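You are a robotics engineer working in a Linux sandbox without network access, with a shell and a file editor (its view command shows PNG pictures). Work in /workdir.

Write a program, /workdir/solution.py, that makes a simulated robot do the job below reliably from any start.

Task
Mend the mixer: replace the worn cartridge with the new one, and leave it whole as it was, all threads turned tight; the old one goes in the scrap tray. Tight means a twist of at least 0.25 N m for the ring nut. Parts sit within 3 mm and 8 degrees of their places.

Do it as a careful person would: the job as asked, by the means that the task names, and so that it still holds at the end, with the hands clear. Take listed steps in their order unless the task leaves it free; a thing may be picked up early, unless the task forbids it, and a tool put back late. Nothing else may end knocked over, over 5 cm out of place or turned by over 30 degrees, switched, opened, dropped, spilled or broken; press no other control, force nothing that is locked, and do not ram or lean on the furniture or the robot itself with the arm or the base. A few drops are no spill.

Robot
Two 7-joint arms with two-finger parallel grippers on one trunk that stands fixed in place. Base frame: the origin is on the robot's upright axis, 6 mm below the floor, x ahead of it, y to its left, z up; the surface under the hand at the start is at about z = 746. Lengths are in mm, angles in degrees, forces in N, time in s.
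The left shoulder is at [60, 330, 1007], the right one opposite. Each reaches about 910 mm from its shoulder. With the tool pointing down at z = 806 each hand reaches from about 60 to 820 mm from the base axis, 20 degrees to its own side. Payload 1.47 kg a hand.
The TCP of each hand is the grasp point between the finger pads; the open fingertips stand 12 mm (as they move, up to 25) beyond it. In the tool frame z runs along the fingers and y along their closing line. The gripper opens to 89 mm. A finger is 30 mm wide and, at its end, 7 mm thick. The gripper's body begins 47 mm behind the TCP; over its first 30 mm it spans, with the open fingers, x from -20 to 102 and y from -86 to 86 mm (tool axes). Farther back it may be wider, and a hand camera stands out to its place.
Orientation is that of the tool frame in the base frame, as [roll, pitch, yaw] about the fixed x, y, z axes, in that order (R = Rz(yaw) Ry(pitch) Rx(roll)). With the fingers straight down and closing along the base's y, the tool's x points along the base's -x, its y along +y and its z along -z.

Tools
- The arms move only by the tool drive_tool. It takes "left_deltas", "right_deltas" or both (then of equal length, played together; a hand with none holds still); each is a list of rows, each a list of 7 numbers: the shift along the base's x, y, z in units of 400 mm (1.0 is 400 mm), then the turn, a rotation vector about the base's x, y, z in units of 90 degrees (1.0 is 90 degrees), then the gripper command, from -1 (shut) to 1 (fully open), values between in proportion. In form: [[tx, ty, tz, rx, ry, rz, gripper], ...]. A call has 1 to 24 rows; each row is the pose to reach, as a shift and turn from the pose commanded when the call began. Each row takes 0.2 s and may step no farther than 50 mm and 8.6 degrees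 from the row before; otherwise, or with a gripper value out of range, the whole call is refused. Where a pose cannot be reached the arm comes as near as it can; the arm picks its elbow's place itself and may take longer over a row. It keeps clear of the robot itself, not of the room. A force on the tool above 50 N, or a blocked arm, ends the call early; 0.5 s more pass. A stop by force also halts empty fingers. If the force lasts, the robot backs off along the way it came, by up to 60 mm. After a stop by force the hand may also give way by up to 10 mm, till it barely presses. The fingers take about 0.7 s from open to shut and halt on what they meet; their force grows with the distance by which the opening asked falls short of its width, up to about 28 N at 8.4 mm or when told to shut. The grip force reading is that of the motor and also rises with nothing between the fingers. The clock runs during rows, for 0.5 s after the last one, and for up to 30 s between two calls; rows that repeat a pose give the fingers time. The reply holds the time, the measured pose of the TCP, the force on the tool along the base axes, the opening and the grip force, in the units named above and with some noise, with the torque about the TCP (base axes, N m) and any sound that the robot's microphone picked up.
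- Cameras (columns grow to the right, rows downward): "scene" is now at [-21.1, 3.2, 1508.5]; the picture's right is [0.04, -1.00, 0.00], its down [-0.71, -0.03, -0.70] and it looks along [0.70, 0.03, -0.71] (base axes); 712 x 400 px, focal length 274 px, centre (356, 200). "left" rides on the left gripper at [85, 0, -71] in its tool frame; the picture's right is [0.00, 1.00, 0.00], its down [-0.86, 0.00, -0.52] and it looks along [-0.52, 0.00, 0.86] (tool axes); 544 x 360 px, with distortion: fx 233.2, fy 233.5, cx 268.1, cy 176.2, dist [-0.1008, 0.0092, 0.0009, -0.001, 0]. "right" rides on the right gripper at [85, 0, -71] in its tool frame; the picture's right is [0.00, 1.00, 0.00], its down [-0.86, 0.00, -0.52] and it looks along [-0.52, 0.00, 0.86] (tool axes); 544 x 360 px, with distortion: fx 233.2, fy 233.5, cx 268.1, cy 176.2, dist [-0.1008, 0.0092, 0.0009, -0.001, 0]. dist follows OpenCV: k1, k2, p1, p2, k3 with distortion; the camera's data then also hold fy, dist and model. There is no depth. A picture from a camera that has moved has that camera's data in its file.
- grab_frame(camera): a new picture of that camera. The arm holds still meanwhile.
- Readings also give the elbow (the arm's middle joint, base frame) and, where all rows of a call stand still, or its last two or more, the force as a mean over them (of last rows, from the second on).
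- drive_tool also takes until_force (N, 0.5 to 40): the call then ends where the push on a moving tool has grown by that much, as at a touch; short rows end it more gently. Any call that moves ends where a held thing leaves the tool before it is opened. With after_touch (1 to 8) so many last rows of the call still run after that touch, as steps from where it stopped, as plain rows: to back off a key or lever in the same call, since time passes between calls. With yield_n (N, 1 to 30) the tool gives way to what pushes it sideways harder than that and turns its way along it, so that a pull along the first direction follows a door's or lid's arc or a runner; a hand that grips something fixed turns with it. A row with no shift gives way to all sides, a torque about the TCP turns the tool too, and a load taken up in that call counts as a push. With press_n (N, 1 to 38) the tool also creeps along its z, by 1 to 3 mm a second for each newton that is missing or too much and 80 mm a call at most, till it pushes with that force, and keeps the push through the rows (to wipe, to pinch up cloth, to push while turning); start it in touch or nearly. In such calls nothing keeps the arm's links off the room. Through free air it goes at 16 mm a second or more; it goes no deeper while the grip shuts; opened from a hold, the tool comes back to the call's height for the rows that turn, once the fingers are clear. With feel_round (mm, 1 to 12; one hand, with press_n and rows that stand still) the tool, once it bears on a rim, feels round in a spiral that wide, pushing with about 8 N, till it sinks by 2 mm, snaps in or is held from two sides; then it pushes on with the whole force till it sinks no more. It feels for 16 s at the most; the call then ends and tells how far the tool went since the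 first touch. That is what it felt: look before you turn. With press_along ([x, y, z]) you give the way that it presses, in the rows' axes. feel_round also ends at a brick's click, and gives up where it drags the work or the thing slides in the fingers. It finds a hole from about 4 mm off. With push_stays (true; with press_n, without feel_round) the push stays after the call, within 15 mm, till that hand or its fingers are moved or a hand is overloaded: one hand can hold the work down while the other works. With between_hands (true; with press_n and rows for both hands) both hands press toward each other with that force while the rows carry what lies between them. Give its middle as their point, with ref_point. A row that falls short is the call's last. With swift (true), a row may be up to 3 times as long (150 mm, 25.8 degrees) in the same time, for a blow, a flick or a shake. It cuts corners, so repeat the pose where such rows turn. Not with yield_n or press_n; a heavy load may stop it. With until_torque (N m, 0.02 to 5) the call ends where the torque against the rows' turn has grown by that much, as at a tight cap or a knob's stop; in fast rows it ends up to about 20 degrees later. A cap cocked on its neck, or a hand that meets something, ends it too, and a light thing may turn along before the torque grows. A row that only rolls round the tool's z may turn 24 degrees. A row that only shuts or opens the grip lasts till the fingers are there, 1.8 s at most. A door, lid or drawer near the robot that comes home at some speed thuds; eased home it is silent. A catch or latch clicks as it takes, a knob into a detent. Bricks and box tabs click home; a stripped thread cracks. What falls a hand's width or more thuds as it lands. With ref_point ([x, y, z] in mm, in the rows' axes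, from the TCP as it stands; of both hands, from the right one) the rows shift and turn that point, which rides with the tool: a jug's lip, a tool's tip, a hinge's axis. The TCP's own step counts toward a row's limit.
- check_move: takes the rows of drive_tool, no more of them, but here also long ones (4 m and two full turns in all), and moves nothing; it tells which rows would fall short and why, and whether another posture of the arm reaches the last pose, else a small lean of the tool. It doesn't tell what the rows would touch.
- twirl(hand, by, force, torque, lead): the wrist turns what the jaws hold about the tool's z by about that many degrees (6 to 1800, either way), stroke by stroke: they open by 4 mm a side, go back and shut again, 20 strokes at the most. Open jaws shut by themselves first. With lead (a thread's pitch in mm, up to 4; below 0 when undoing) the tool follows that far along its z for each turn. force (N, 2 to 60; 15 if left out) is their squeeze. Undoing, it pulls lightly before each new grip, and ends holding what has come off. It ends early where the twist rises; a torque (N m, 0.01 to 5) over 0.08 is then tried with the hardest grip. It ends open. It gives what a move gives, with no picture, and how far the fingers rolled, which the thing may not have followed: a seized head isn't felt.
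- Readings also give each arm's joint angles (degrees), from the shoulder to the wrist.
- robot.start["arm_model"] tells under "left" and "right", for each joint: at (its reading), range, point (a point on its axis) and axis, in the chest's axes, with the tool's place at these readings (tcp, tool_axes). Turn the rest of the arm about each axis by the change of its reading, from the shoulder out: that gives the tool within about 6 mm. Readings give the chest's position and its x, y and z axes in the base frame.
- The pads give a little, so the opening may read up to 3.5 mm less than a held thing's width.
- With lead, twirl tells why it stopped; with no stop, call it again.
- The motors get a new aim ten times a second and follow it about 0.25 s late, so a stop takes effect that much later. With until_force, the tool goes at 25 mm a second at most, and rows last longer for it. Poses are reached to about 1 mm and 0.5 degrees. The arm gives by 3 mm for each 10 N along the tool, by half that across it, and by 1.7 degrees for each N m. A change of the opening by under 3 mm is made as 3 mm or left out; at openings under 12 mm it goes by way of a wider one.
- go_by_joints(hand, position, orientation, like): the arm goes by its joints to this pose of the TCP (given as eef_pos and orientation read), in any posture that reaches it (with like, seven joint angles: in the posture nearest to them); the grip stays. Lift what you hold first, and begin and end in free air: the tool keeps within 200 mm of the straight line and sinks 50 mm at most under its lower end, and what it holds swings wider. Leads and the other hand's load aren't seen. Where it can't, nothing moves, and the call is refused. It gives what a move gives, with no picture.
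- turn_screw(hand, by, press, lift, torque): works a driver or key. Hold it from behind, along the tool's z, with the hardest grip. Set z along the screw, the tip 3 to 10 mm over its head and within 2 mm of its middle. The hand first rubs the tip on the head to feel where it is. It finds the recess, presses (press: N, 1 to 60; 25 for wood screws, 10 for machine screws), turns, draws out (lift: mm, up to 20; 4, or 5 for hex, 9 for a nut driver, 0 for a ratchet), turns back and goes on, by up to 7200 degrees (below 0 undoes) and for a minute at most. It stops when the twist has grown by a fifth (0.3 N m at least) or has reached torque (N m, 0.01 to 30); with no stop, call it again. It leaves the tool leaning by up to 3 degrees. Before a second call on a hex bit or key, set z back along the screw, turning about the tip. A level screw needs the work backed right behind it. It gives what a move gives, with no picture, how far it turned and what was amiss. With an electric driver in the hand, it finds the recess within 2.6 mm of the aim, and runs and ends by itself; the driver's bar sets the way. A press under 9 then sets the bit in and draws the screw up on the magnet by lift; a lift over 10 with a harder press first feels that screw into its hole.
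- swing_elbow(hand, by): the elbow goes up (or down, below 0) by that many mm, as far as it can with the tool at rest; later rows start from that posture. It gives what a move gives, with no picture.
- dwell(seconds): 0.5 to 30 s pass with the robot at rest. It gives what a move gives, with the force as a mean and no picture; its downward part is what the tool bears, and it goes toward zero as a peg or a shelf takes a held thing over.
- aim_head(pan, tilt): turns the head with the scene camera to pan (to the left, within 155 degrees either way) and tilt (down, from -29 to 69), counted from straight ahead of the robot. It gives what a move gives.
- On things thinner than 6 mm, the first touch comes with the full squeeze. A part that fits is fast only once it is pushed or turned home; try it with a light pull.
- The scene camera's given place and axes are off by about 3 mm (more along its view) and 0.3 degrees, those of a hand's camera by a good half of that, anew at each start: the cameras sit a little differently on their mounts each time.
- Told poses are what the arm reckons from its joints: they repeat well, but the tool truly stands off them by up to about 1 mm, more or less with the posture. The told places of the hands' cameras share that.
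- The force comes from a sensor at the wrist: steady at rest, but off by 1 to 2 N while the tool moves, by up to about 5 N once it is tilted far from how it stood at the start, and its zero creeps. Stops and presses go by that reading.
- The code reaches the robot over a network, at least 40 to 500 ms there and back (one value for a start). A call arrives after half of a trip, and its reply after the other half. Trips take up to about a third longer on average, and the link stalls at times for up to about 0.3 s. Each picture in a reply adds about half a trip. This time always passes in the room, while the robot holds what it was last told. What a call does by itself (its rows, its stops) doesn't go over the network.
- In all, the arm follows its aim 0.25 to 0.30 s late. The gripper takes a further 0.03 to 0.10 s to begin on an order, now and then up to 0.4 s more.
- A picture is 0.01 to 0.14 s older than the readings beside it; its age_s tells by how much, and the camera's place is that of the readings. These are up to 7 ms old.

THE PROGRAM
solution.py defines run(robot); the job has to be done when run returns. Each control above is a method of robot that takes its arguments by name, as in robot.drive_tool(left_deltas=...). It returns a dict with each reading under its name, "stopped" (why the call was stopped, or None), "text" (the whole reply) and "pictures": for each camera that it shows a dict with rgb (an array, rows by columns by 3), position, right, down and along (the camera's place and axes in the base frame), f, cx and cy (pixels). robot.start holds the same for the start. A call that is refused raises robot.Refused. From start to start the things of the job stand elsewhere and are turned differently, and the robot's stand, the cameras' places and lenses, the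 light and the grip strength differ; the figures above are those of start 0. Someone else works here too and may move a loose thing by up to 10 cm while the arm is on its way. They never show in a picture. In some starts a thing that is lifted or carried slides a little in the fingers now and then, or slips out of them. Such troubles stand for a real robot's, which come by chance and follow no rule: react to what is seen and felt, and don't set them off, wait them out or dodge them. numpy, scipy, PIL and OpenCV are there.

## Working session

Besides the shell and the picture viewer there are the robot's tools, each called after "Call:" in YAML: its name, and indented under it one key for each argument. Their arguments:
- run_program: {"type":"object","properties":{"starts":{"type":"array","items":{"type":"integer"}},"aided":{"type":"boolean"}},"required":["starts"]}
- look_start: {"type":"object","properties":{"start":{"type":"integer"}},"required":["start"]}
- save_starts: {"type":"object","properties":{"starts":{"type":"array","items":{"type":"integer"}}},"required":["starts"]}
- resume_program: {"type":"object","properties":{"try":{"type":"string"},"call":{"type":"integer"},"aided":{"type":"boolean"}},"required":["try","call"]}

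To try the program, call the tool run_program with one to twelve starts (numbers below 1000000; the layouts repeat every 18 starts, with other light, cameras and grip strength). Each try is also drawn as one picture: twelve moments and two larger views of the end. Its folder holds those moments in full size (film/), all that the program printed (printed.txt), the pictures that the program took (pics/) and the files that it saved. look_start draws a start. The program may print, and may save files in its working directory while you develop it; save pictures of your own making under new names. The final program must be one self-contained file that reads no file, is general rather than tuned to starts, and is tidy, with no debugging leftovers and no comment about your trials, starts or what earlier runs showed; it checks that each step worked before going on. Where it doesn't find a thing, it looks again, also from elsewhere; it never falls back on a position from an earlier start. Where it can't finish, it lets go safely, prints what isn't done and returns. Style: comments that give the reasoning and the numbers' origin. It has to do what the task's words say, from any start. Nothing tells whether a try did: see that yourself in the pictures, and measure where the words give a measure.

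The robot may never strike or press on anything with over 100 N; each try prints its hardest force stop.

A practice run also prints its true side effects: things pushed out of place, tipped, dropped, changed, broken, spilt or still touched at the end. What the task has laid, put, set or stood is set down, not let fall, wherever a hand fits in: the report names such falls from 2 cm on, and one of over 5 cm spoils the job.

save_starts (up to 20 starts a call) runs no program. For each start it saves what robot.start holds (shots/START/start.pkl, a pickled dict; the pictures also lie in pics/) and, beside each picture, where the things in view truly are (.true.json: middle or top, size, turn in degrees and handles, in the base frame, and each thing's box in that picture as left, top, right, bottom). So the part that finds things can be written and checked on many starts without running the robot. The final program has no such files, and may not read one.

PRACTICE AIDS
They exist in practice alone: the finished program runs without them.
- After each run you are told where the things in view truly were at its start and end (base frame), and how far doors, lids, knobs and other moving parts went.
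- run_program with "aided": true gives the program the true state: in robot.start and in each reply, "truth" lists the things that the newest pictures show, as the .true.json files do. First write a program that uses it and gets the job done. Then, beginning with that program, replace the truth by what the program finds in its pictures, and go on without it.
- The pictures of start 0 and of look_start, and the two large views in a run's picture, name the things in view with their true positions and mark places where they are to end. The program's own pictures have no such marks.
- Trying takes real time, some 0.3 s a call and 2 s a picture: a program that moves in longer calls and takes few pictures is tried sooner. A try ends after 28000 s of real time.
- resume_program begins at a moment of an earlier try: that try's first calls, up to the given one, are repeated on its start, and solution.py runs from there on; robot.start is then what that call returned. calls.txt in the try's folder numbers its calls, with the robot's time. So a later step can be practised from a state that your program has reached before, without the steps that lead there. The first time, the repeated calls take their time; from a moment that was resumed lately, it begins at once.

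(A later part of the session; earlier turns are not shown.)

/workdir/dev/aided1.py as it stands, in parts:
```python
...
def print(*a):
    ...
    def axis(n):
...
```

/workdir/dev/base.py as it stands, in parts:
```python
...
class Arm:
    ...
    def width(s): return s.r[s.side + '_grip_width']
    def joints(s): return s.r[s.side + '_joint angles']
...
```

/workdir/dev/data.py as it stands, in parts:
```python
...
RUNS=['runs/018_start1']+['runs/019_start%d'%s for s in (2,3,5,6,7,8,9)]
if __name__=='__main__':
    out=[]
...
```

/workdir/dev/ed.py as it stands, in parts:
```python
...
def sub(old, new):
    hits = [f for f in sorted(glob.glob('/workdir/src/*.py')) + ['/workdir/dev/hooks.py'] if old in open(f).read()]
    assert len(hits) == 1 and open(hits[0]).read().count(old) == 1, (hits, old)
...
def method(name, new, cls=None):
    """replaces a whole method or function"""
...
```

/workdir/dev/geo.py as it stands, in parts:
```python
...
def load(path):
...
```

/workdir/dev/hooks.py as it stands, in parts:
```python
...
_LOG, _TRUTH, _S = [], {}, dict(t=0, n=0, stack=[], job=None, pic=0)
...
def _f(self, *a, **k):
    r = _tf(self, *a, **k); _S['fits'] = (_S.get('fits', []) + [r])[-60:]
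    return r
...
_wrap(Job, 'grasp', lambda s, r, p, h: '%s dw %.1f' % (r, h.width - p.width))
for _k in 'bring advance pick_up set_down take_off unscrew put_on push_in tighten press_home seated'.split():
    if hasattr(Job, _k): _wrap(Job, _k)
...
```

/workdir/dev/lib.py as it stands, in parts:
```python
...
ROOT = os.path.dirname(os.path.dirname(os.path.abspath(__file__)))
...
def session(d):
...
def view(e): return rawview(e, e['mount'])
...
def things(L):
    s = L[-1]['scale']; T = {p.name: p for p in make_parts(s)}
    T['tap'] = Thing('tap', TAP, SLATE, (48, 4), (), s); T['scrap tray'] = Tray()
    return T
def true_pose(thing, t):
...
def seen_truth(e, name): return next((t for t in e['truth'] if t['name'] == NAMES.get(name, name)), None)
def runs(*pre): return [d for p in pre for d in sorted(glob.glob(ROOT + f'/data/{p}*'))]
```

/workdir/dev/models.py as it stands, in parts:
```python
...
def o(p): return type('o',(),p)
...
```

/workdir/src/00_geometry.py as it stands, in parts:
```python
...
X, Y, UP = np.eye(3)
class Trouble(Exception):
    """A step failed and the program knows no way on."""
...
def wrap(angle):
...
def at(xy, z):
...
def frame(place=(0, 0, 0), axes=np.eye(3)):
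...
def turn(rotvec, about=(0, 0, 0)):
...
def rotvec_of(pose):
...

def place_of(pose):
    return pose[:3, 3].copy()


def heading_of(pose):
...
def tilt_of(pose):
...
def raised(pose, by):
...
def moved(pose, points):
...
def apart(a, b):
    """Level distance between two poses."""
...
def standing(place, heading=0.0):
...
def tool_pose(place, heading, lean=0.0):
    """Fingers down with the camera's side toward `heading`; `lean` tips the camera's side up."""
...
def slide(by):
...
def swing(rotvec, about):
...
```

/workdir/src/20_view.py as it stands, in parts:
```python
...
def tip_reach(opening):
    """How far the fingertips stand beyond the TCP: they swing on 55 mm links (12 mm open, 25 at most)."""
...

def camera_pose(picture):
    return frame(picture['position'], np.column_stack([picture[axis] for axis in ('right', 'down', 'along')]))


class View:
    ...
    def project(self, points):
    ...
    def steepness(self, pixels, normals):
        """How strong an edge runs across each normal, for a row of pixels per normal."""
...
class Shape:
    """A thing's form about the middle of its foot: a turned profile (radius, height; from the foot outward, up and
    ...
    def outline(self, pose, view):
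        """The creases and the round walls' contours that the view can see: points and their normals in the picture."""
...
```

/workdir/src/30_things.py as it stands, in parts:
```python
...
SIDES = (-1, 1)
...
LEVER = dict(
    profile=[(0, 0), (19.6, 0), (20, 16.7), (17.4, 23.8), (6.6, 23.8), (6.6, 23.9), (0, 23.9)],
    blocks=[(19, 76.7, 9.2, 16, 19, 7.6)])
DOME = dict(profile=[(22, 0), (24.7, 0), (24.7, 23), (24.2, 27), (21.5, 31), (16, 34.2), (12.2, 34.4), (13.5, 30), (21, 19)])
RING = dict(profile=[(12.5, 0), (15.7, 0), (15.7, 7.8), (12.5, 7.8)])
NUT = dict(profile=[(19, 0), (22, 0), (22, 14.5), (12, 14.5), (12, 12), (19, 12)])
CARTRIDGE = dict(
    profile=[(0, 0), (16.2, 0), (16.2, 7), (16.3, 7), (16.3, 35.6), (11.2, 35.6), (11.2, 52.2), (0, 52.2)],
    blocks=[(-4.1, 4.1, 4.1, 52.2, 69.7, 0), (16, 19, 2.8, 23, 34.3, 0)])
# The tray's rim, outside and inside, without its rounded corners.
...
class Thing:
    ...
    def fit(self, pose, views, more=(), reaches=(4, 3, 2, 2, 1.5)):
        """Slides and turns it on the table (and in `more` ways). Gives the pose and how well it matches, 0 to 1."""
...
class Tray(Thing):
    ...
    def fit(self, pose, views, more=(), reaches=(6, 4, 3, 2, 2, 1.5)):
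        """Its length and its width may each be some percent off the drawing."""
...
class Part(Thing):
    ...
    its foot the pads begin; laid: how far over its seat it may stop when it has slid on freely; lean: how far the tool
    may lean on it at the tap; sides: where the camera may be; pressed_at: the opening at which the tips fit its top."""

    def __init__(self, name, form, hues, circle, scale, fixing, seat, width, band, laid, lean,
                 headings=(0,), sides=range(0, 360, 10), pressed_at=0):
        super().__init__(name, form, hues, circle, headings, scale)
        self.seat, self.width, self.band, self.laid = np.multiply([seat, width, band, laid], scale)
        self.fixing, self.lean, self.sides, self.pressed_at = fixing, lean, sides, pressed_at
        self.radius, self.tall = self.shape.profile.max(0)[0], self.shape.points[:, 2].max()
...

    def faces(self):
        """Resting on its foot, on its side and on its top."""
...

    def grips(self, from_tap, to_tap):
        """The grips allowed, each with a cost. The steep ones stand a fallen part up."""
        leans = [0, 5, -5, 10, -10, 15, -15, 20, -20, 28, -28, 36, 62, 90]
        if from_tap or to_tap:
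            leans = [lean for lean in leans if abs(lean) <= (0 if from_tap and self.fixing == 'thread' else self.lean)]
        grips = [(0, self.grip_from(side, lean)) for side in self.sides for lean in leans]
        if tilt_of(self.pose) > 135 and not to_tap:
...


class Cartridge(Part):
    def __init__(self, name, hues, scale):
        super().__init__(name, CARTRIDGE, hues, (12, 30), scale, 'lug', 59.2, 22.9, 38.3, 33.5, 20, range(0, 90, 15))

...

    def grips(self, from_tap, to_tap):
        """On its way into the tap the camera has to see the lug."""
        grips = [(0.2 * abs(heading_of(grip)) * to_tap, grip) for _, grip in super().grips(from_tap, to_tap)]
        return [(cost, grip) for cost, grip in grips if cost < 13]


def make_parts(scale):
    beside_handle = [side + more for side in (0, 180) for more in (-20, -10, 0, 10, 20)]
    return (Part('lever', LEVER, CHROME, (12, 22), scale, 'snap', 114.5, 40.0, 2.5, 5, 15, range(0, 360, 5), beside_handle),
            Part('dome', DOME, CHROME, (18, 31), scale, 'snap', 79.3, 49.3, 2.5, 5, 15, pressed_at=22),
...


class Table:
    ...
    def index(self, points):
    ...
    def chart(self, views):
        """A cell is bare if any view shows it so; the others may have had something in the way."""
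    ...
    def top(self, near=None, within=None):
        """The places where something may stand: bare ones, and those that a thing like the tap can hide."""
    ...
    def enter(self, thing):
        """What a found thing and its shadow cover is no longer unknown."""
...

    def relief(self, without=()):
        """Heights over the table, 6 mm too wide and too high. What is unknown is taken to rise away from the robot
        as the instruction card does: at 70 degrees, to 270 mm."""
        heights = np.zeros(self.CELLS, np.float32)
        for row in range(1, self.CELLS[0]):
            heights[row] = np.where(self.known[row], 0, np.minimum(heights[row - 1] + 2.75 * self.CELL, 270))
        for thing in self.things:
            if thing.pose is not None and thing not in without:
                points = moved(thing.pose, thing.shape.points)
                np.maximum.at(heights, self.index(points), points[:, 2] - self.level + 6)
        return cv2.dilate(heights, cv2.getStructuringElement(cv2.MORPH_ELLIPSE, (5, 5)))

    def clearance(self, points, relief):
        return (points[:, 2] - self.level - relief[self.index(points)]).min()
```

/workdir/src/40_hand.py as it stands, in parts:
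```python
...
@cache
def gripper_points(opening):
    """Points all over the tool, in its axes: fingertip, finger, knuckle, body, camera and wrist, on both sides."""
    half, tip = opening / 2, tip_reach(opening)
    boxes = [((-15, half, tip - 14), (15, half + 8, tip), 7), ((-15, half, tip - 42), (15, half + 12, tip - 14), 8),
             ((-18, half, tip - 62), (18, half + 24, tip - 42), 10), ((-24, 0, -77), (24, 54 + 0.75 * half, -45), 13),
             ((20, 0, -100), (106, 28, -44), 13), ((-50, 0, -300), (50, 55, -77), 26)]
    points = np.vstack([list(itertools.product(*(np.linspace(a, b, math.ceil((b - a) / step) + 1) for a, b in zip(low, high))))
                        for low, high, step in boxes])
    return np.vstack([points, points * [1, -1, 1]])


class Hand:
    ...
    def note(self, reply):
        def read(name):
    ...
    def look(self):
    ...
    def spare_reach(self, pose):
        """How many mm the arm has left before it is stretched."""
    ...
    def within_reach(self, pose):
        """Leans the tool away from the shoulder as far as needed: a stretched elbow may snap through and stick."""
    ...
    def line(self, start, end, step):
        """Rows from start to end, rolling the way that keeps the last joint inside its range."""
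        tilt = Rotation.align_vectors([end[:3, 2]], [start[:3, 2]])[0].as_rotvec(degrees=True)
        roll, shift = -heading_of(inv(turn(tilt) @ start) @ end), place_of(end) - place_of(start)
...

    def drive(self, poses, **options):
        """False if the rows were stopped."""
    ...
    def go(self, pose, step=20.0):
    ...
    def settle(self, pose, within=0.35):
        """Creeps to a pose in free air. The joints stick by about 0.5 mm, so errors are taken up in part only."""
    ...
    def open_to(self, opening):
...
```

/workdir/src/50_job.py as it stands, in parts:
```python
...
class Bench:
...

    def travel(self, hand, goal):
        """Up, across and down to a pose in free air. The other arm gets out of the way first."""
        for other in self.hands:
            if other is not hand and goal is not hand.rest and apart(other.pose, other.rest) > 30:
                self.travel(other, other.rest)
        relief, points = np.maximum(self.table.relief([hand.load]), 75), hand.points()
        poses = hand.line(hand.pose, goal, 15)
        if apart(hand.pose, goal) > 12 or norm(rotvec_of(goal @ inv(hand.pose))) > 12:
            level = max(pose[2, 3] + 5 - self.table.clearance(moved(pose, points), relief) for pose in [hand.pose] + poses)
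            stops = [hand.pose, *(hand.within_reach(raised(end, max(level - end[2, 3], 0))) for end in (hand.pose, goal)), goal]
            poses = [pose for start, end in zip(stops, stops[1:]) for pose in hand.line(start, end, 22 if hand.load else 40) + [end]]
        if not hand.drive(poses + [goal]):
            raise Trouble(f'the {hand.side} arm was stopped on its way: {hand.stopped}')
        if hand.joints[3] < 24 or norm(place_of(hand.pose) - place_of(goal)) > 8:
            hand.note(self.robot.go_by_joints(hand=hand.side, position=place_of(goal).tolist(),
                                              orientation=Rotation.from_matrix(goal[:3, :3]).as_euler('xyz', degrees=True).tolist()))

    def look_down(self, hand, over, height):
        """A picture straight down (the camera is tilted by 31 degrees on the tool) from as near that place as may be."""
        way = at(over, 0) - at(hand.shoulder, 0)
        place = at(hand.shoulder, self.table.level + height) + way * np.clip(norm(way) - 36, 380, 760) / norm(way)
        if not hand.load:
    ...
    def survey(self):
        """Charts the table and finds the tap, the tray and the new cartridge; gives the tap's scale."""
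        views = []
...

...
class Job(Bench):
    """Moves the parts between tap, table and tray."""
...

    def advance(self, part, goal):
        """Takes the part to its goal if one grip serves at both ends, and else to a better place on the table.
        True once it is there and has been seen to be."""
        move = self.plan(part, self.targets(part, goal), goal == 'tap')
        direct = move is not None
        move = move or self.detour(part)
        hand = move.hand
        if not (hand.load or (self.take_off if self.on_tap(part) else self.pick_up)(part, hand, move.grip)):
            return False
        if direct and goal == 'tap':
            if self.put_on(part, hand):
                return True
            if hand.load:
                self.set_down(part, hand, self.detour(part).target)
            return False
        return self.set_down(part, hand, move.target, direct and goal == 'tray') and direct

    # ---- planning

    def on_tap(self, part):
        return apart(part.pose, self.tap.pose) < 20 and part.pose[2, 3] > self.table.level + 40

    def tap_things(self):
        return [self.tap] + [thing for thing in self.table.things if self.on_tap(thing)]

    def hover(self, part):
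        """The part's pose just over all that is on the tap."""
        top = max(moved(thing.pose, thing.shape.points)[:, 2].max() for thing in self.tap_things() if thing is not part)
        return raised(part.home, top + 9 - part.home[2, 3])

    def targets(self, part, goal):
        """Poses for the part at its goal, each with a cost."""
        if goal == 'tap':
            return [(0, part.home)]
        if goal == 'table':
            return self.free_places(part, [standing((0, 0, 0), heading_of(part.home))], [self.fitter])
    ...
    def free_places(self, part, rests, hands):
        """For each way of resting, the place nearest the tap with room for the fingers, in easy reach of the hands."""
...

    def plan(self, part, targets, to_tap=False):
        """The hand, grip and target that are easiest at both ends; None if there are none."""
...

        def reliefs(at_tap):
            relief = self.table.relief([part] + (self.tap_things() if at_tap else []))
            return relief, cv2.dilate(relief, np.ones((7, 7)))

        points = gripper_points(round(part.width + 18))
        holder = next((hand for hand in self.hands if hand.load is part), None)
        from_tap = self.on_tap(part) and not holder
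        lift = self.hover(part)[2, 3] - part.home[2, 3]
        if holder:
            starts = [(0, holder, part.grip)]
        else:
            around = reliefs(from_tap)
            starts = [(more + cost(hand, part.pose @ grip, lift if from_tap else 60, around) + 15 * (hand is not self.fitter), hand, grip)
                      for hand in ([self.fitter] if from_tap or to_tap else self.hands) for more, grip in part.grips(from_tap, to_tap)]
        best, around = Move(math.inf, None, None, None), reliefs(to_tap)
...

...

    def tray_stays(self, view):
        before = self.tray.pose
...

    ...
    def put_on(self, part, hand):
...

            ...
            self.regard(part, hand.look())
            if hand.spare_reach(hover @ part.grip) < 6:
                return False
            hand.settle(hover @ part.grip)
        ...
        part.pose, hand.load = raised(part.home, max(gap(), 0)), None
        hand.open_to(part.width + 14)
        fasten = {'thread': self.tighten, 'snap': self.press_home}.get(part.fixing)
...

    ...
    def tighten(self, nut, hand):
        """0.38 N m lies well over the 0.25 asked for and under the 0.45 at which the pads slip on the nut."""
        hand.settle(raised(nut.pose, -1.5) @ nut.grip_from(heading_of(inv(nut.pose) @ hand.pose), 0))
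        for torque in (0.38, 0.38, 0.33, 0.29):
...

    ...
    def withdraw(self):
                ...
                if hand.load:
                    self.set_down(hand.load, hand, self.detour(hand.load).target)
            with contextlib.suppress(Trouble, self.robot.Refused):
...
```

View /workdir/pics/m.png

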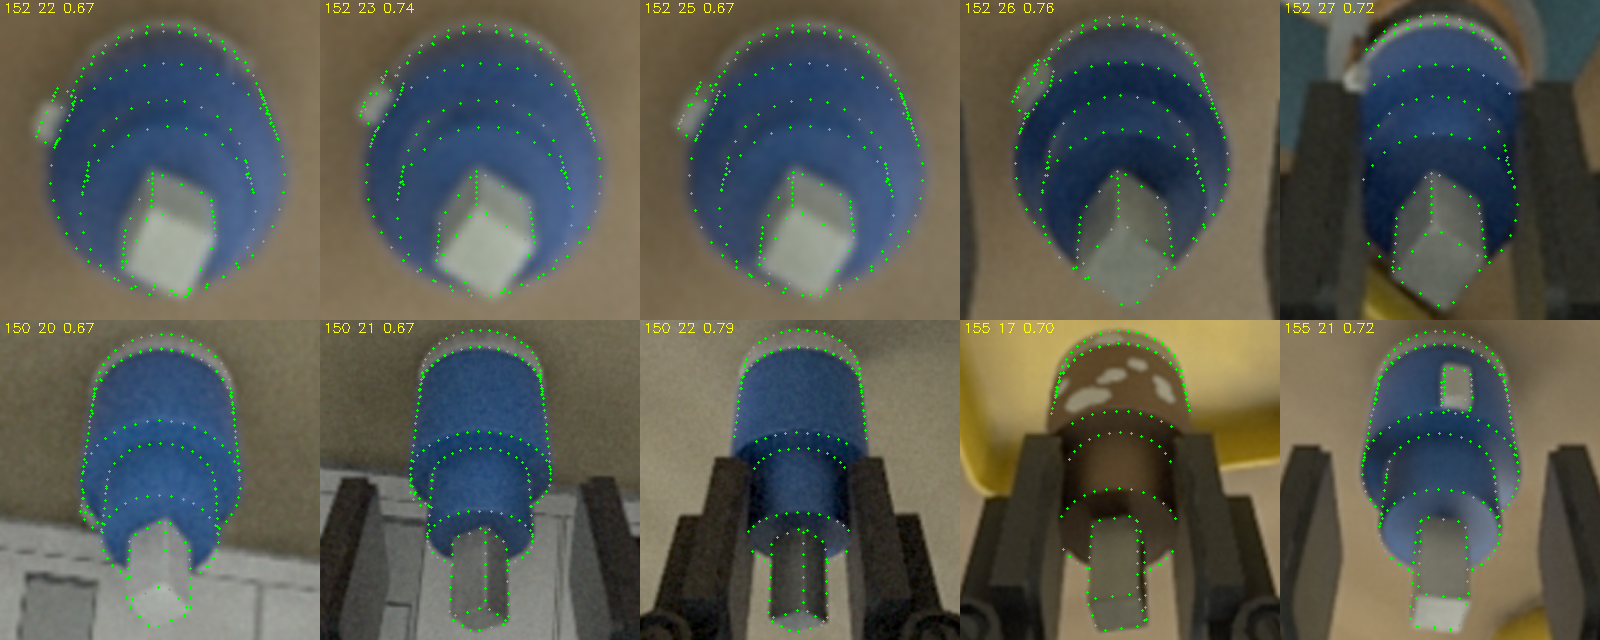

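```bash
cd /workdir && cat > dev/t11.py <<'E'
from models import *
def dome(p,s=1):
    g=o(p); return Shape([(g.ri,0),(g.r0,0),(g.r0,g.h1),(g.r2,g.h2),(g.r3,g.h3),(g.r4,g.h4),(g.rh,g.ht),(13.5,30),(21,19)],scale=s)
def cart(p,s=1):
    g=o(p); return Shape([(0,0),(g.rf,0),(g.rf,g.hw),(g.rf+.05,g.hw),(g.rb,g.hs),(g.rn,g.hs2),(g.rn,g.hn),(0,g.hn)],[(-g.q,g.q,g.q,g.hn,g.ht,0),(16,g.lr,g.lw,g.l0,g.l1,0)],scale=s)
M={'lever':(lever,dict(r0=19.6,r1=20,hs=16.7,r2=18.7,h2=20.3,rt=17.4,ht=23.8,rg=6.6,hx=76.7,hw=9.2,hz=19,hth=3,he=26.6),'r0 r1 r2 hs rt ht rg hx hw he hz hth'),
'dome':(dome,dict(ri=22,r0=24.7,h1=23,r2=24.2,h2=27,r3=21.5,h3=31,r4=16,h4=34.2,rh=12.2,ht=34.4),'rh ri r0 r2 r3 h4 ht'),
'stop ring':(ring,dict(ri=12.5,ro=15.7,h=7.8),'ri ro h'),
'ring nut':(nut,dict(ro=22,h=14.5,ri=12,t=2.5),'ro ri h t'),
'cartridge':(cart,dict(rf=16.2,rb=16.3,hw=7,hs=35.6,hs2=35.6,rn=11.2,hn=52.2,q=4.1,ht=69.7,lr=19,lw=2.8,l0=23,l1=34.3),'q ht hn rn hs hs2 rb rf hw lw lr l0 l1')}
S=[(d,session(d)) for d in runs('026','027','028')]
for n in sys.argv[1:]:
    mk,p,keys=M[n]; D=[]
    for d,L in S:
        c=0
        for e in L:
            last=e['tag'].split('/')[-1]
            if n in last and last.startswith(('pick_up','set_down')) and not e['load'] and c<4:
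                name=last.split(' ',1)[1]; t=seen_truth(e,name)
                if t and t['tilt']==0 and name!='worn cartridge':
                    T=things(L)[name]; P=true_pose(T,t); P[2,3]=(P[2,3]+e['level'])/2; D.append([view(e),P,e['scale']]); c+=1
    def score(p):
        sh={s:mk(p,s) for s in {x[2] for x in D}}; t=m=0
        for v,P,s in D:
            pts,nn=sh[s].outline(P,v)
            if len(pts): t+=np.sqrt(v.steepness(v.project(pts)[:,None],nn)).sum(); m+=len(pts)
        return t/m
    P0=[x[1] for x in D]
    for it,(span,step) in enumerate([(1.2,.4),(.6,.2),(.3,.1),(0,1)]):
        E=[]
        for x,Pt in zip(D,P0):
            v,P,s=x; x[1],q=mk(p,s).fit(P,[v],[slide(2*X),slide(2*Y)])
            F,_=mk(p,s).fit(x[1],[v],[slide(2*X),slide(2*Y),slide(2*UP),swing(3*UP,place_of(P))])
            E.append([(x[1]-Pt)[:3,3]@v.tool[:3,0],F[2,3]-Pt[2,3],wrap(heading_of(F)-heading_of(Pt)),q])
        print(n,len(D),'toward cam, free z, yaw, match',np.mean(E,0),np.std(E,0))
        if span:
          for k in keys.split():
            ds=np.arange(-span,span+1e-6,step); sc=np.convolve(np.pad([score({**p,k:p[k]+d}) for d in ds],1,'edge'),[.15,.7,.15],'valid'); p[k]=round(float(p[k]+ds[np.argmax(sc)]),2)
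    print(p)
E
(OMP_NUM_THREADS=1 python3 dev/t11.py cartridge dome > /tmp/a.txt &  OMP_NUM_THREADS=1 python3 dev/t11.py lever "stop ring" "ring nut" > /tmp/b.txt; wait); cat /tmp/a.txt /tmp/b.txt; for d in runs/026* runs/027* runs/028*; do grep -E "sink True gap" $d/log.txt | awk '{printf "%s ", $NF}'; echo; done
```

```text
cartridge 33 toward cam, free z, yaw, match [ 0.23 -0.78 -0.22  0.72] [0.5  0.85 1.07 0.07]
cartridge 33 toward cam, free z, yaw, match [ 0.27  0.52 -0.21  0.75] [0.51 0.8  0.94 0.05]
cartridge 33 toward cam, free z, yaw, match [ 0.25  0.6  -0.23  0.75] [0.51 0.8  0.81 0.05]
cartridge 33 toward cam, free z, yaw, match [ 0.23  0.29 -0.16  0.75] [0.51 0.77 0.91 0.05]
{'rf': 15.8, 'rb': 16.4, 'hw': 6.6, 'hs': 34.9, 'hs2': 34.2, 'rn': 11.3, 'hn': 51.5, 'q': 4.2, 'ht': 69.2, 'lr': 19.2, 'lw': 2.8, 'l0': 22.3, 'l1': 33.5}
dome 40 toward cam, free z, yaw, match [ 0.12  0.25 -0.    0.61] [0.6  1.02 0.02 0.11]
dome 40 toward cam, free z, yaw, match [ 0.05 -0.25 -0.    0.69] [0.56 0.8  0.   0.1 ]
dome 40 toward cam, free z, yaw, match [ 0.02 -0.23 -0.    0.69] [0.56 0.67 0.   0.09]
dome 40 toward cam, free z, yaw, match [ 0.06 -0.28 -0.    0.68] [0.57 0.72 0.   0.09]
{'ri': 22.7, 'r0': 25.1, 'h1': 23, 'r2': 24.4, 'h2': 27, 'r3': 20.6, 'h3': 31, 'r4': 16, 'h4': 34.5, 'rh': 12.2, 'ht': 34.5}
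lever 37 toward cam, free z, yaw, match [ 0.93 -0.31 -0.35  0.78] [0.52 0.62 0.44 0.06]
lever 37 toward cam, free z, yaw, match [ 0.91 -0.34 -0.37  0.79] [0.53 0.63 0.43 0.06]
lever 37 toward cam, free z, yaw, match [ 0.91 -0.11 -0.41  0.8 ] [0.52 0.67 0.39 0.06]
lever 37 toward cam, free z, yaw, match [ 0.93 -0.12 -0.38  0.79] [0.52 0.67 0.4  0.07]
{'r0': 19.4, 'r1': 20.2, 'hs': 17.6, 'r2': 18.7, 'h2': 20.3, 'rt': 17.4, 'ht': 23.8, 'rg': 6.5, 'hx': 76.2, 'hw': 9.3, 'hz': 18.5, 'hth': 1.1, 'he': 26.6}
stop ring 38 toward cam, free z, yaw, match [ 0.68  1.22 -0.01  0.88] [0.47 0.46 0.02 0.03]
stop ring 38 toward cam, free z, yaw, match [ 0.57 -0.26 -0.    0.89] [0.47 0.44 0.   0.03]
stop ring 38 toward cam, free z, yaw, match [ 0.57 -0.26 -0.    0.89] [0.47 0.44 0.   0.03]
stop ring 38 toward cam, free z, yaw, match [0.59 0.12 0.   0.89] [0.47 0.44 0.   0.02]
{'ri': 12.5, 'ro': 16.0, 'h': 7.8}
ring nut 38 toward cam, free z, yaw, match [ 0.4   0.84 -0.01  0.8 ] [0.48 0.48 0.02 0.04]
ring nut 38 toward cam, free z, yaw, match [ 0.19 -0.65 -0.    0.81] [0.48 0.42 0.   0.05]
ring nut 38 toward cam, free z, yaw, match [ 0.17 -0.65 -0.    0.81] [0.48 0.42 0.   0.06]
ring nut 38 toward cam, free z, yaw, match [ 0.25 -0.18 -0.    0.8 ] [0.48 0.42 0.   0.04]
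{'ro': 22.3, 'h': 14.5, 'ri': 11.9, 't': 1.5}
-0.9 -0.5 -1.3 -0.2 3.3 28.9 5.3 10.1 0.4 19.1 2.1 12.2 0.4 
-0.9 0.1 -0.9 -0.3 5.1 5.5 29.8 4.9 10.8 0.8 1.8 0.9 
-0.1 0.4 0.2 0.2 3.9 3.8 27.9 4.1 0.7 2.0 13.1 0.2 


-0.5 0.6 0.6 3.8 33.1 6.1 9.0 18.8 17.7 17.1 17.4 17.4 17.4 17.5 18.0 17.7 17.9 17.9 0.8 10.5 1.0 18.2 2.1 1.3 
-1.1 -0.1 -0.4 -0.8 5.3 5.4 4.2 
0.2 0.1 0.3 1.7 0.2 4.6 -0.1 30.6 4.0 0.6 1.6 7.3 0.8 
0.5 0.5 0.7 0.6 3.8 27.0 5.8 1.2 1.7 
-1.5 0.3 0.2 -1.2 3.9 -0.9 29.1 5.1 8.5 0.7 15.2 0.9 
-0.6 -0.7 -1.1 -0.5 3.5 29.0 5.0 5.6 0.2 18.9 1.2 0.8 
-1.4 -0.8 -0.9 -0.6 3.2 -0.9 30.1 6.1 1.1 1.7 1.8 
-0.8 -0.3 -0.5 -0.9 3.9 31.4 4.7 5.5 0.9 11.0 1.9 1.9 
-0.1 -0.4 -0.2 -0.4 4.0 31.2 5.1 0.5 1.4 1.0 
-0.8 -0.2 -1.3 -0.3 3.2 30.8 9.5 5.4 9.0 1.1 1.4 1.0 
```

```bash
cd /workdir && python3 - <<'E'
import sys; sys.path.insert(0,'/workdir/dev')
from ed import *
sub("(0, 0), (19.6, 0), (20, 16.7), (17.4, 23.8)","(0, 0), (19.5, 0), (20.1, 17.3), (17.4, 23.8)")
sub("blocks=[(19, 76.7, 9.2, 16, 19, 7.6)]","blocks=[(19, 76.4, 9.3, 16, 18.6, 8)]")
sub("[(22, 0), (24.7, 0), (24.7, 23), (24.2, 27), (21.5, 31), (16, 34.2), (12.2, 34.4),","[(22.7, 0), (25, 0), (25, 23), (24.3, 27), (20.8, 31), (16, 34.3), (12.2, 34.5),")
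sub("[(12.5, 0), (15.7, 0), (15.7, 7.8), (12.5, 7.8)]","[(12.5, 0), (16, 0), (16, 7.8), (12.5, 7.8)]")
sub("[(19, 0), (22, 0), (22, 14.5), (12, 14.5), (12, 12), (19, 12)]","[(19, 0), (22.3, 0), (22.3, 14.5), (12, 14.5), (12, 12.6), (19, 12.6)]")
sub("[(0, 0), (16.2, 0), (16.2, 7), (16.3, 7), (16.3, 35.6), (11.2, 35.6), (11.2, 52.2), (0, 52.2)]","[(0, 0), (15.9, 0), (15.9, 7), (16, 7), (16.4, 35.4), (11.3, 35), (11.3, 52), (0, 52)]")
sub("[(-4.1, 4.1, 4.1, 52.2, 69.7, 0), (16, 19, 2.8, 23, 34.3, 0)]","[(-4.2, 4.2, 4.2, 52, 69.7, 0), (16, 19.2, 2.8, 22.8, 34, 0)]")
sub('''    may lean on it at the tap; sides: where the camera may be; pressed_at: the opening at which the tips fit its top."""

    def __init__(self, name, form, hues, circle, scale, fixing, seat, width, band, laid, lean,
                 headings=(0,), sides=range(0, 360, 10), pressed_at=0):''','''    may lean on it at the tap; pressed_at: the opening at which the fingertips fit its top."""

    def __init__(self, name, form, hues, circle, scale, fixing, seat, width, band, laid, lean, headings=(0,), pressed_at=0):''')
sub("self.fixing, self.lean, self.sides, self.pressed_at = fixing, lean, sides, pressed_at","self.fixing, self.lean, self.pressed_at = fixing, lean, pressed_at\n        self.span = self.width + 11                                         # the opening that clears it")
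method('grip_from','''
    def grip_from(self, side, lean, band):
        """The tool's pose on the part. The more it leans, the nearer the pads' lowest corner comes to the axis."""
        tool, sign = tool_pose((0, 0, 0), 0, lean), math.copysign(1, lean)
        corner = moved(tool, (-15 * sign, 0, tip_reach(self.width)))
        out = sign * np.interp(abs(lean), (5, 30, 62, 90), (-15, -7, -1.5, 12))
        return turn(side * UP) @ frame((out, 0, band) - corner) @ tool

    @cached_property
    def all_grips(self):
        """Grips with a cost: from the top, deep or shallow, and from the foot. Steep ones stand a fallen part up."""
        kinds = [(0, np.eye(4), self.band), (20, self.faces()[2], self.tall - 12)] + [(25, np.eye(4), 10)] * (self.tall > 20)
        leans = {sign * lean for sign in SIDES for lean in (0, 5, 10, 15, 20, 28, 40, 62, 90)}
        grips = [(cost, end @ self.grip_from(side, lean, band))
                 for cost, end, band in kinds for side in range(0, 360, 10) for lean in leans]
        return [(cost, grip) for cost, grip in grips if not gripper_meets(moved(inv(grip), self.shape.points), self.width + 4)]
''')
method('grips','''
    def grips(self, from_tap, to_tap):
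        """Those that serve at the tap, if it comes from there or goes there. To unscrew, the tool stands upright."""
        lean = 0 if from_tap and self.fixing == 'thread' else self.lean if from_tap or to_tap else 180
        return [(cost, grip) for cost, grip in self.all_grips if tilt_of(grip) > 179 - lean]
''','Part')
sub('''        grips = [(0.2 * abs(heading_of(grip)) * to_tap, grip) for _, grip in super().grips(from_tap, to_tap)]
        return [(cost, grip) for cost, grip in grips if cost < 13]''','''        grips = [(cost, grip, to_tap * abs(heading_of(grip))) for cost, grip in super().grips(from_tap, to_tap)]
        return [(cost + 0.2 * off, grip) for cost, grip, off in grips if off < 55]''')
sub('''    beside_handle = [side + more for side in (0, 180) for more in (-20, -10, 0, 10, 20)]
''','')
sub("range(0, 360, 5), beside_handle),","range(0, 360, 5)),")
sub('''@cache
def gripper_points(opening):
    """Points all over the tool, in its axes: fingertip, finger, knuckle, body, camera and wrist, on both sides."""
    half, tip = opening / 2, tip_reach(opening)
    boxes = [((-15, half, tip - 14), (15, half + 8, tip), 7), ((-15, half, tip - 42), (15, half + 12, tip - 14), 8),
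             ((-18, half, tip - 62), (18, half + 24, tip - 42), 10), ((-24, 0, -77), (24, 54 + 0.75 * half, -45), 13),
             ((20, 0, -100), (106, 28, -44), 13), ((-50, 0, -300), (50, 55, -77), 26)]
    points = np.vstack([list(itertools.product(*(np.linspace(a, b, math.ceil((b - a) / step) + 1) for a, b in zip(low, high))))
                        for low, high, step in boxes])
    return np.vstack([points, points * [1, -1, 1]])
''','''def gripper_boxes(opening):
    """Half of the tool in its own axes: fingertip, finger, knuckle, body, camera and wrist, each with a mesh width."""
    half, tip = opening / 2, tip_reach(opening)
    return [((-15, half, tip - 14), (15, half + 8, tip), 7), ((-15, half, tip - 42), (15, half + 12, tip - 14), 8),
            ((-18, half, tip - 62), (18, half + 24, tip - 42), 10), ((-24, 0, -77), (24, 54 + 0.75 * half, -45), 10),
            ((20, 0, -100), (106, 28, -44), 13), ((-45, 0, -300), (45, 55, -77), 20)]


@cache
def gripper_points(opening):
    points = np.vstack([list(itertools.product(*(np.linspace(a, b, math.ceil((b - a) / step) + 1) for a, b in zip(low, high))))
                        for low, high, step in gripper_boxes(opening)])
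    return np.vstack([points, points * [1, -1, 1]])


def gripper_meets(points, opening, margin=1.0):
    folded = np.column_stack([points[:, 0], np.abs(points[:, 1]), points[:, 2]])
    return any(((folded + margin > low) & (folded - margin < high)).all(1).any() for low, high, _ in gripper_boxes(opening))
''')
method('relief','''
    def relief(self, without=()):
        """Heights over the table, 3 mm too wide and too high. What is unknown is taken to rise away from the robot
        as the instruction card does: at 70 degrees, to 270 mm."""
        heights = np.zeros(self.CELLS, np.float32)
        for row in range(1, self.CELLS[0]):
            heights[row] = np.where(self.known[row], 0, np.minimum(heights[row - 1] + 2.75 * self.CELL, 270))
        for thing in self.things:
            if thing.pose is not None and thing not in without:
                points, edges = moved(thing.pose, thing.shape.points), np.zeros_like(heights)
                np.maximum.at(edges, self.index(points), points[:, 2] - self.level + 3)
                heights = np.maximum(heights, cv2.morphologyEx(edges, cv2.MORPH_CLOSE, disc(11)))
        return cv2.dilate(heights, disc(3))
''')
sub('''def camera_pose(picture):''','''def disc(across):
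    return cv2.getStructuringElement(cv2.MORPH_ELLIPSE, (across, across))


def camera_pose(picture):''')
sub("cv2.dilate(relief, np.ones((7, 7)))","cv2.dilate(relief, disc(9))")
method('travel','''
    def travel(self, hand, goal):
        """Up, across and down to a pose in free air, and higher up if that is stopped. The other arm makes way first."""
        for other in self.hands:
            if other is not hand and goal is not hand.rest and apart(other.pose, other.rest) > 30 and not other.load:
                self.travel(other, other.rest)
        relief, points = np.maximum(cv2.dilate(self.table.relief([hand.load]), disc(7)), 70), hand.points()
        for margin in (9, 40, 90):
            poses = hand.line(hand.pose, goal, 15)
            if apart(hand.pose, goal) > 12 or norm(rotvec_of(goal @ inv(hand.pose))) > 12:
                level = max(pose[2, 3] + margin - self.table.clearance(moved(pose, points), relief) for pose in [hand.pose] + poses)
                stops = [hand.pose, *(hand.within_reach(raised(end, max(level - end[2, 3], 0))) for end in (hand.pose, goal)), goal]
                poses = [pose for start, end in zip(stops, stops[1:]) for pose in hand.line(start, end, 20 if hand.load else 40) + [end]]
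            if hand.drive(poses + [goal]):
                break
        else:
            raise Trouble(f'the {hand.side} arm was stopped on its way: {hand.stopped}')
        if hand.joints[3] < 24 or norm(place_of(hand.pose) - place_of(goal)) > 8:
            hand.note(self.robot.go_by_joints(hand=hand.side, position=place_of(goal).tolist(),
                                              orientation=Rotation.from_matrix(goal[:3, :3]).as_euler('xyz', degrees=True).tolist()))
''')
method('advance','''
    def advance(self, part, goal):
        """Takes the part to its goal if one grip serves at both ends. True once it is there and has been seen to be."""
        move = self.plan(part, self.targets(part, goal), goal == 'tap')
        if move and not self.take(part, move):
            return False
        if move and goal != 'tap':
            return self.set_down(part, move.hand, move.target, goal == 'tray')
        if move and self.put_on(part, move.hand):
            return True
        if not move or move.hand.load:
            self.rearrange(part)
        return False

    def rearrange(self, part):
        """Makes a part easier to take, by the first of these that can be done: standing it where both hands reach,
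        passing it from hand to hand to turn it over, moving it there as it lies, and pushing it into the open."""
        def to_free_place(axes):
            rest = raised(frame(axes=axes), -(part.shape.points @ axes[2]).min())
            return self.plan(part, self.free_places(part, [turn(more * UP) @ rest for more in range(0, 360, 30)], self.hands))

        move = to_free_place(part.home[:3, :3])
        passing = not move and not self.holder(part) and self.plan(part, [(0, part.pose)], grips=part.passing_grips())
        move = move or passing or to_free_place(part.pose[:3, :3])
        if not move:
            self.push_out(part)
        elif self.take(part, move):
            self.hand_over(part, move.hand) if passing else self.set_down(part, move.hand, move.target)

    def take(self, part, move):
        return move.hand.load or (self.take_off if self.on_tap(part) else self.pick_up)(part, move.hand, move.grip)

    def push_out(self, part):
        raise Trouble(f'no hand can get at the {part.name}')
''')
method('detour','''
    def holder(self, part):
        return next((hand for hand in self.hands if hand.load is part), None)
''')
sub('''    def plan(self, part, targets, to_tap=False):''','''    def plan(self, part, targets, to_tap=False, grips=None):''')
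sub('''        points = gripper_points(round(part.width + 18))
        holder = next((hand for hand in self.hands if hand.load is part), None)
''','''        points, holder = gripper_points(round(part.span)), self.holder(part)
''')
sub('''        if holder:
            starts = [(0, holder, part.grip)]
        else:
            around = reliefs(from_tap)
''','''        hands = [self.fitter] if from_tap or to_tap else self.hands
        if holder:
            starts = [(0, holder, part.grip)] * (holder in hands)
        else:
            around, grips = reliefs(from_tap), part.grips(from_tap, to_tap) if grips is None else grips
''')
sub("for hand in ([self.fitter] if from_tap or to_tap else self.hands) for more, grip in part.grips(from_tap, to_tap)]","for hand in hands for more, grip in grips]")
sub('''

class Cartridge(Part):''','''
    def second_grips(self, first):
        """Upright grips from the top that leave room for a hand that holds the part by the grip `first`."""
        fingers = moved(first, gripper_points(round(self.width)))
        return [grip for cost, grip in self.all_grips
                if not cost and tilt_of(grip) > 179 and not gripper_meets(moved(inv(grip), fingers), self.width, 3.5)]

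    def passing_grips(self):
        return [(cost, grip) for cost, grip in self.all_grips if tilt_of(grip) < 91 and self.second_grips(grip)]


class Cartridge(Part):''')
sub('''    def tray_stays(self, view):''','''    def hand_over(self, part, giver):
        """The hands meet in front of the chest with their fingers crossed, the part's top toward the taker."""
        def come(hand, pose):
            """The last joint is set with the tool upright, where its angle is known; then the tool swings out."""
            self.travel(hand, turn(swing_between(pose[:3, 2], -UP), place_of(pose)) @ pose)
            hand.go(pose)

        taker = next(hand for hand in self.hands if hand is not giver)
        meeting = frame((430, 0, self.table.level + 190)) @ turn(90 * giver.sign * X)
        come(giver, min((meeting @ turn(spin * UP) @ part.grip for spin in range(0, 360, 10)),
                        key=lambda tool: tool[2, 2] - 0.05 * tool[2, 0]))
        self.regard(part, giver.look())
        pose = giver.pose @ inv(part.grip)
        grip = max(part.second_grips(part.grip), key=lambda grip: (pose @ grip)[0, 0], default=None)
        if grip is not None:
            taker.opening = part.span + 6
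            come(taker, pose @ grip @ frame(-150 * UP))
            taker.settle(pose @ grip @ frame(-(part.tall + 10) * UP), 1.0)
            if taker.drive(taker.line(taker.pose, pose @ grip @ frame(-UP), 4), until_force=5):
                part.pose, kept = pose, part.grip
                if self.grasp(part, taker):
                    giver.load = None
                    giver.open_to(part.span)
            empty = taker if giver.load else giver
            empty.go(empty.pose @ frame(-60 * UP), step=10)
            empty.go(frame(110 * empty.sign * Y) @ empty.pose)
        for hand in sorted(self.hands, key=lambda hand: hand.load is part):
            hand.go(turn(swing_between(hand.pose[:3, 2], -UP), place_of(hand.pose)) @ hand.pose)

    def tray_stays(self, view):''')
sub("part.pose, kept = pose, part.grip","part.pose = pose")
sub("tilt = Rotation.align_vectors([end[:3, 2]], [start[:3, 2]])[0].as_rotvec(degrees=True)","tilt = swing_between(start[:3, 2], end[:3, 2])")
sub('''def place_of(pose):''','''def swing_between(start, end):
    """The least turn that takes one direction into another."""
    return Rotation.align_vectors([end], [start])[0].as_rotvec(degrees=True)


def place_of(pose):''')
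sub("nut.grip_from(heading_of(inv(nut.pose) @ hand.pose), 0)","nut.grip_from(heading_of(inv(nut.pose) @ hand.pose), 0, nut.band)")
sub("self.set_down(hand.load, hand, self.detour(hand.load).target)","self.rearrange(hand.load)")
sub('''            if hand.spare_reach(hover @ part.grip) < 6:
                return False''','''            if hand.spare_reach(hover @ part.grip) < 3 or moved(part.grip, hand.points())[:, 2].min() < -2:
                return False                                               # it has slid so far that it needs a new grip''')
s=open('/workdir/src/50_job.py').read().replace('part.width + 18','part.span').replace('part.width + 14','part.span'); open('/workdir/src/50_job.py','w').write(s)
sub("""    _S['fits'] = (_S.get('fits', []) + [r])[-60:]""".strip(),"_S['fits'] = (_S.get('fits', []) + [r])[-1500:]")
sub("tighten press_home seated'","tighten press_home seated hand_over push_out rearrange'")
E
cat > dev/cover.py <<'E'
"""planning coverage for fallen parts"""
from lib import *
import random, time
class R: pass
def job_of(d):
    L=session(d); r=R(); r.start=pickle.load(open(ROOT+'/shots/0/start.pkl','rb')); j=Job(r)
    e=next(e for e in L if 'new cartridge' in e['poses']); j.table.level=e['level']; j.table.chart([view(x) for x in L[:6]])
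    T=things(L); j.tap,j.tray,j.fitter=T['tap'],T['scrap tray'],j.hands[1]
    for n,t in T.items():
        t.pose=np.array(e['poses'][n])
        if isinstance(t,Part):
            t.home=raised(np.array(e['poses']['tap']),t.seat)
            if n!='new cartridge': t.pose=t.home
    for t in T.values(): j.table.enter(t)
    return j,T
def sample(j,T,name,face):
    order=['lever','dome','stop ring','ring nut','worn cartridge']
    for k,n in enumerate(order): T[n].pose=T[n].home if k>order.index(name) else standing((300,600,j.table.level))
    p=T[name]; rel=cv2.erode(j.table.relief([p]),disc(3))
    while True:
        r,a=random.uniform(40,150),random.uniform(0,360)
        P=frame(moved(j.tap.pose@turn(a*UP),r*X))@turn(random.uniform(0,360)*UP)@p.faces()[face]
        c=j.table.clearance(moved(P,p.shape.points),rel)
        if c>-7.5: p.pose=raised(P,3.7*(c<-3)); return p
if __name__=='__main__':
    random.seed(int(sys.argv[1])); C=collections.defaultdict(collections.Counter)
    for d in runs('028')[int(sys.argv[1])%2::2]:
        j,T=job_of(d); out=[]
        j.take=lambda p,m: True
        j.hand_over=lambda p,h: out.append('pass')
        j.set_down=lambda p,h,t,*a: out.append('up' if tilt_of(t)<5 else 'aslies')
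        j.push_out=lambda p: out.append('PUSH')
        for name,face in (('lever',0),('lever',1),('lever',2),('dome',0),('dome',1),('dome',2),('stop ring',0),('ring nut',0),('ring nut',2),('worn cartridge',1)):
            for _ in range(6):
                p=sample(j,T,name,face)
                if name=='lever' and face==1: p.pose=p.pose@turn(random.choice((-98,98))*UP)
                j.rearrange(p); C[name,face][out[-1]]+=1
                if out[-1]=='PUSH': print(d[-3:],name,face,place_of(inv(j.tap.pose)@p.pose).round(),round(heading_of(inv(j.tap.pose)@p.pose)))
    for k,v in C.items(): print(k,dict(v))
E
time (OMP_NUM_THREADS=1 python3 dev/cover.py 0 > /tmp/a.txt &  OMP_NUM_THREADS=1 python3 dev/cover.py 1 > /tmp/b.txt; wait); cat /tmp/a.txt /tmp/b.txt
```

```text
Traceback (most recent call last):
  File "/workdir/dev/cover.py", line 37, in <module>
    j.rearrange(p); C[name,face][out[-1]]+=1
    ~~~~~~~~~~~^^^
  File "/workdir/src/50_job.py", line 188, in rearrange
    move = to_free_place(part.home[:3, :3])
  File "/workdir/src/50_job.py", line 186, in to_free_place
    return self.plan(part, self.free_places(part, [turn(more * UP) @ rest for more in range(0, 360, 30)], self.hands))
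           ~~~~~~~~~^^^^^^^^^^^^^^^^^^^^^^^^^^^^^^^^^^^^^^^^^^^^^^^^^^^^^^^^^^^^^^^^^^^^^^^^^^^^^^^^^^^^^^^^^^^^^^^^^^
  File "/workdir/src/50_job.py", line 262, in plan
    around, grips = reliefs(from_tap), part.grips(from_tap, to_tap) if grips is None else grips
                                       ~~~~~~~~~~^^^^^^^^^^^^^^^^^^
  File "/workdir/src/30_things.py", line 146, in grips
    return [(cost, grip) for cost, grip in self.all_grips if tilt_of(grip) > 179 - lean]
                                           ^^^^^^^^^^^^^^
  File "/workdir/src/30_things.py", line 137, in all_grips
    kinds = [(0, np.eye(4), self.band), (20, self.faces()[2], self.tall - 12)] + [(25, np.eye(4), 10)] * (self.tall > 20)
                                                                                 ~~~~~~~~~~~~~~~~~~~~~~^~~~~~~~~~~~~~~~~~
TypeError: can't multiply sequence by non-int of type 'numpy.bool'
Traceback (most recent call last):
  File "/workdir/dev/cover.py", line 37, in <module>
    j.rearrange(p); C[name,face][out[-1]]+=1
    ~~~~~~~~~~~^^^
  File "/workdir/src/50_job.py", line 188, in rearrange
    move = to_free_place(part.home[:3, :3])
  File "/workdir/src/50_job.py", line 186, in to_free_place
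    return self.plan(part, self.free_places(part, [turn(more * UP) @ rest for more in range(0, 360, 30)], self.hands))
           ~~~~~~~~~^^^^^^^^^^^^^^^^^^^^^^^^^^^^^^^^^^^^^^^^^^^^^^^^^^^^^^^^^^^^^^^^^^^^^^^^^^^^^^^^^^^^^^^^^^^^^^^^^^
  File "/workdir/src/50_job.py", line 262, in plan
    around, grips = reliefs(from_tap), part.grips(from_tap, to_tap) if grips is None else grips
                                       ~~~~~~~~~~^^^^^^^^^^^^^^^^^^
  File "/workdir/src/30_things.py", line 146, in grips
    return [(cost, grip) for cost, grip in self.all_grips if tilt_of(grip) > 179 - lean]
                                           ^^^^^^^^^^^^^^
  File "/workdir/src/30_things.py", line 137, in all_grips
    kinds = [(0, np.eye(4), self.band), (20, self.faces()[2], self.tall - 12)] + [(25, np.eye(4), 10)] * (self.tall > 20)
                                                                                 ~~~~~~~~~~~~~~~~~~~~~~^~~~~~~~~~~~~~~~~~
TypeError: can't multiply sequence by non-int of type 'numpy.bool'

real	0m0.998s
user	0m1.527s
sys	0m0.294s
```

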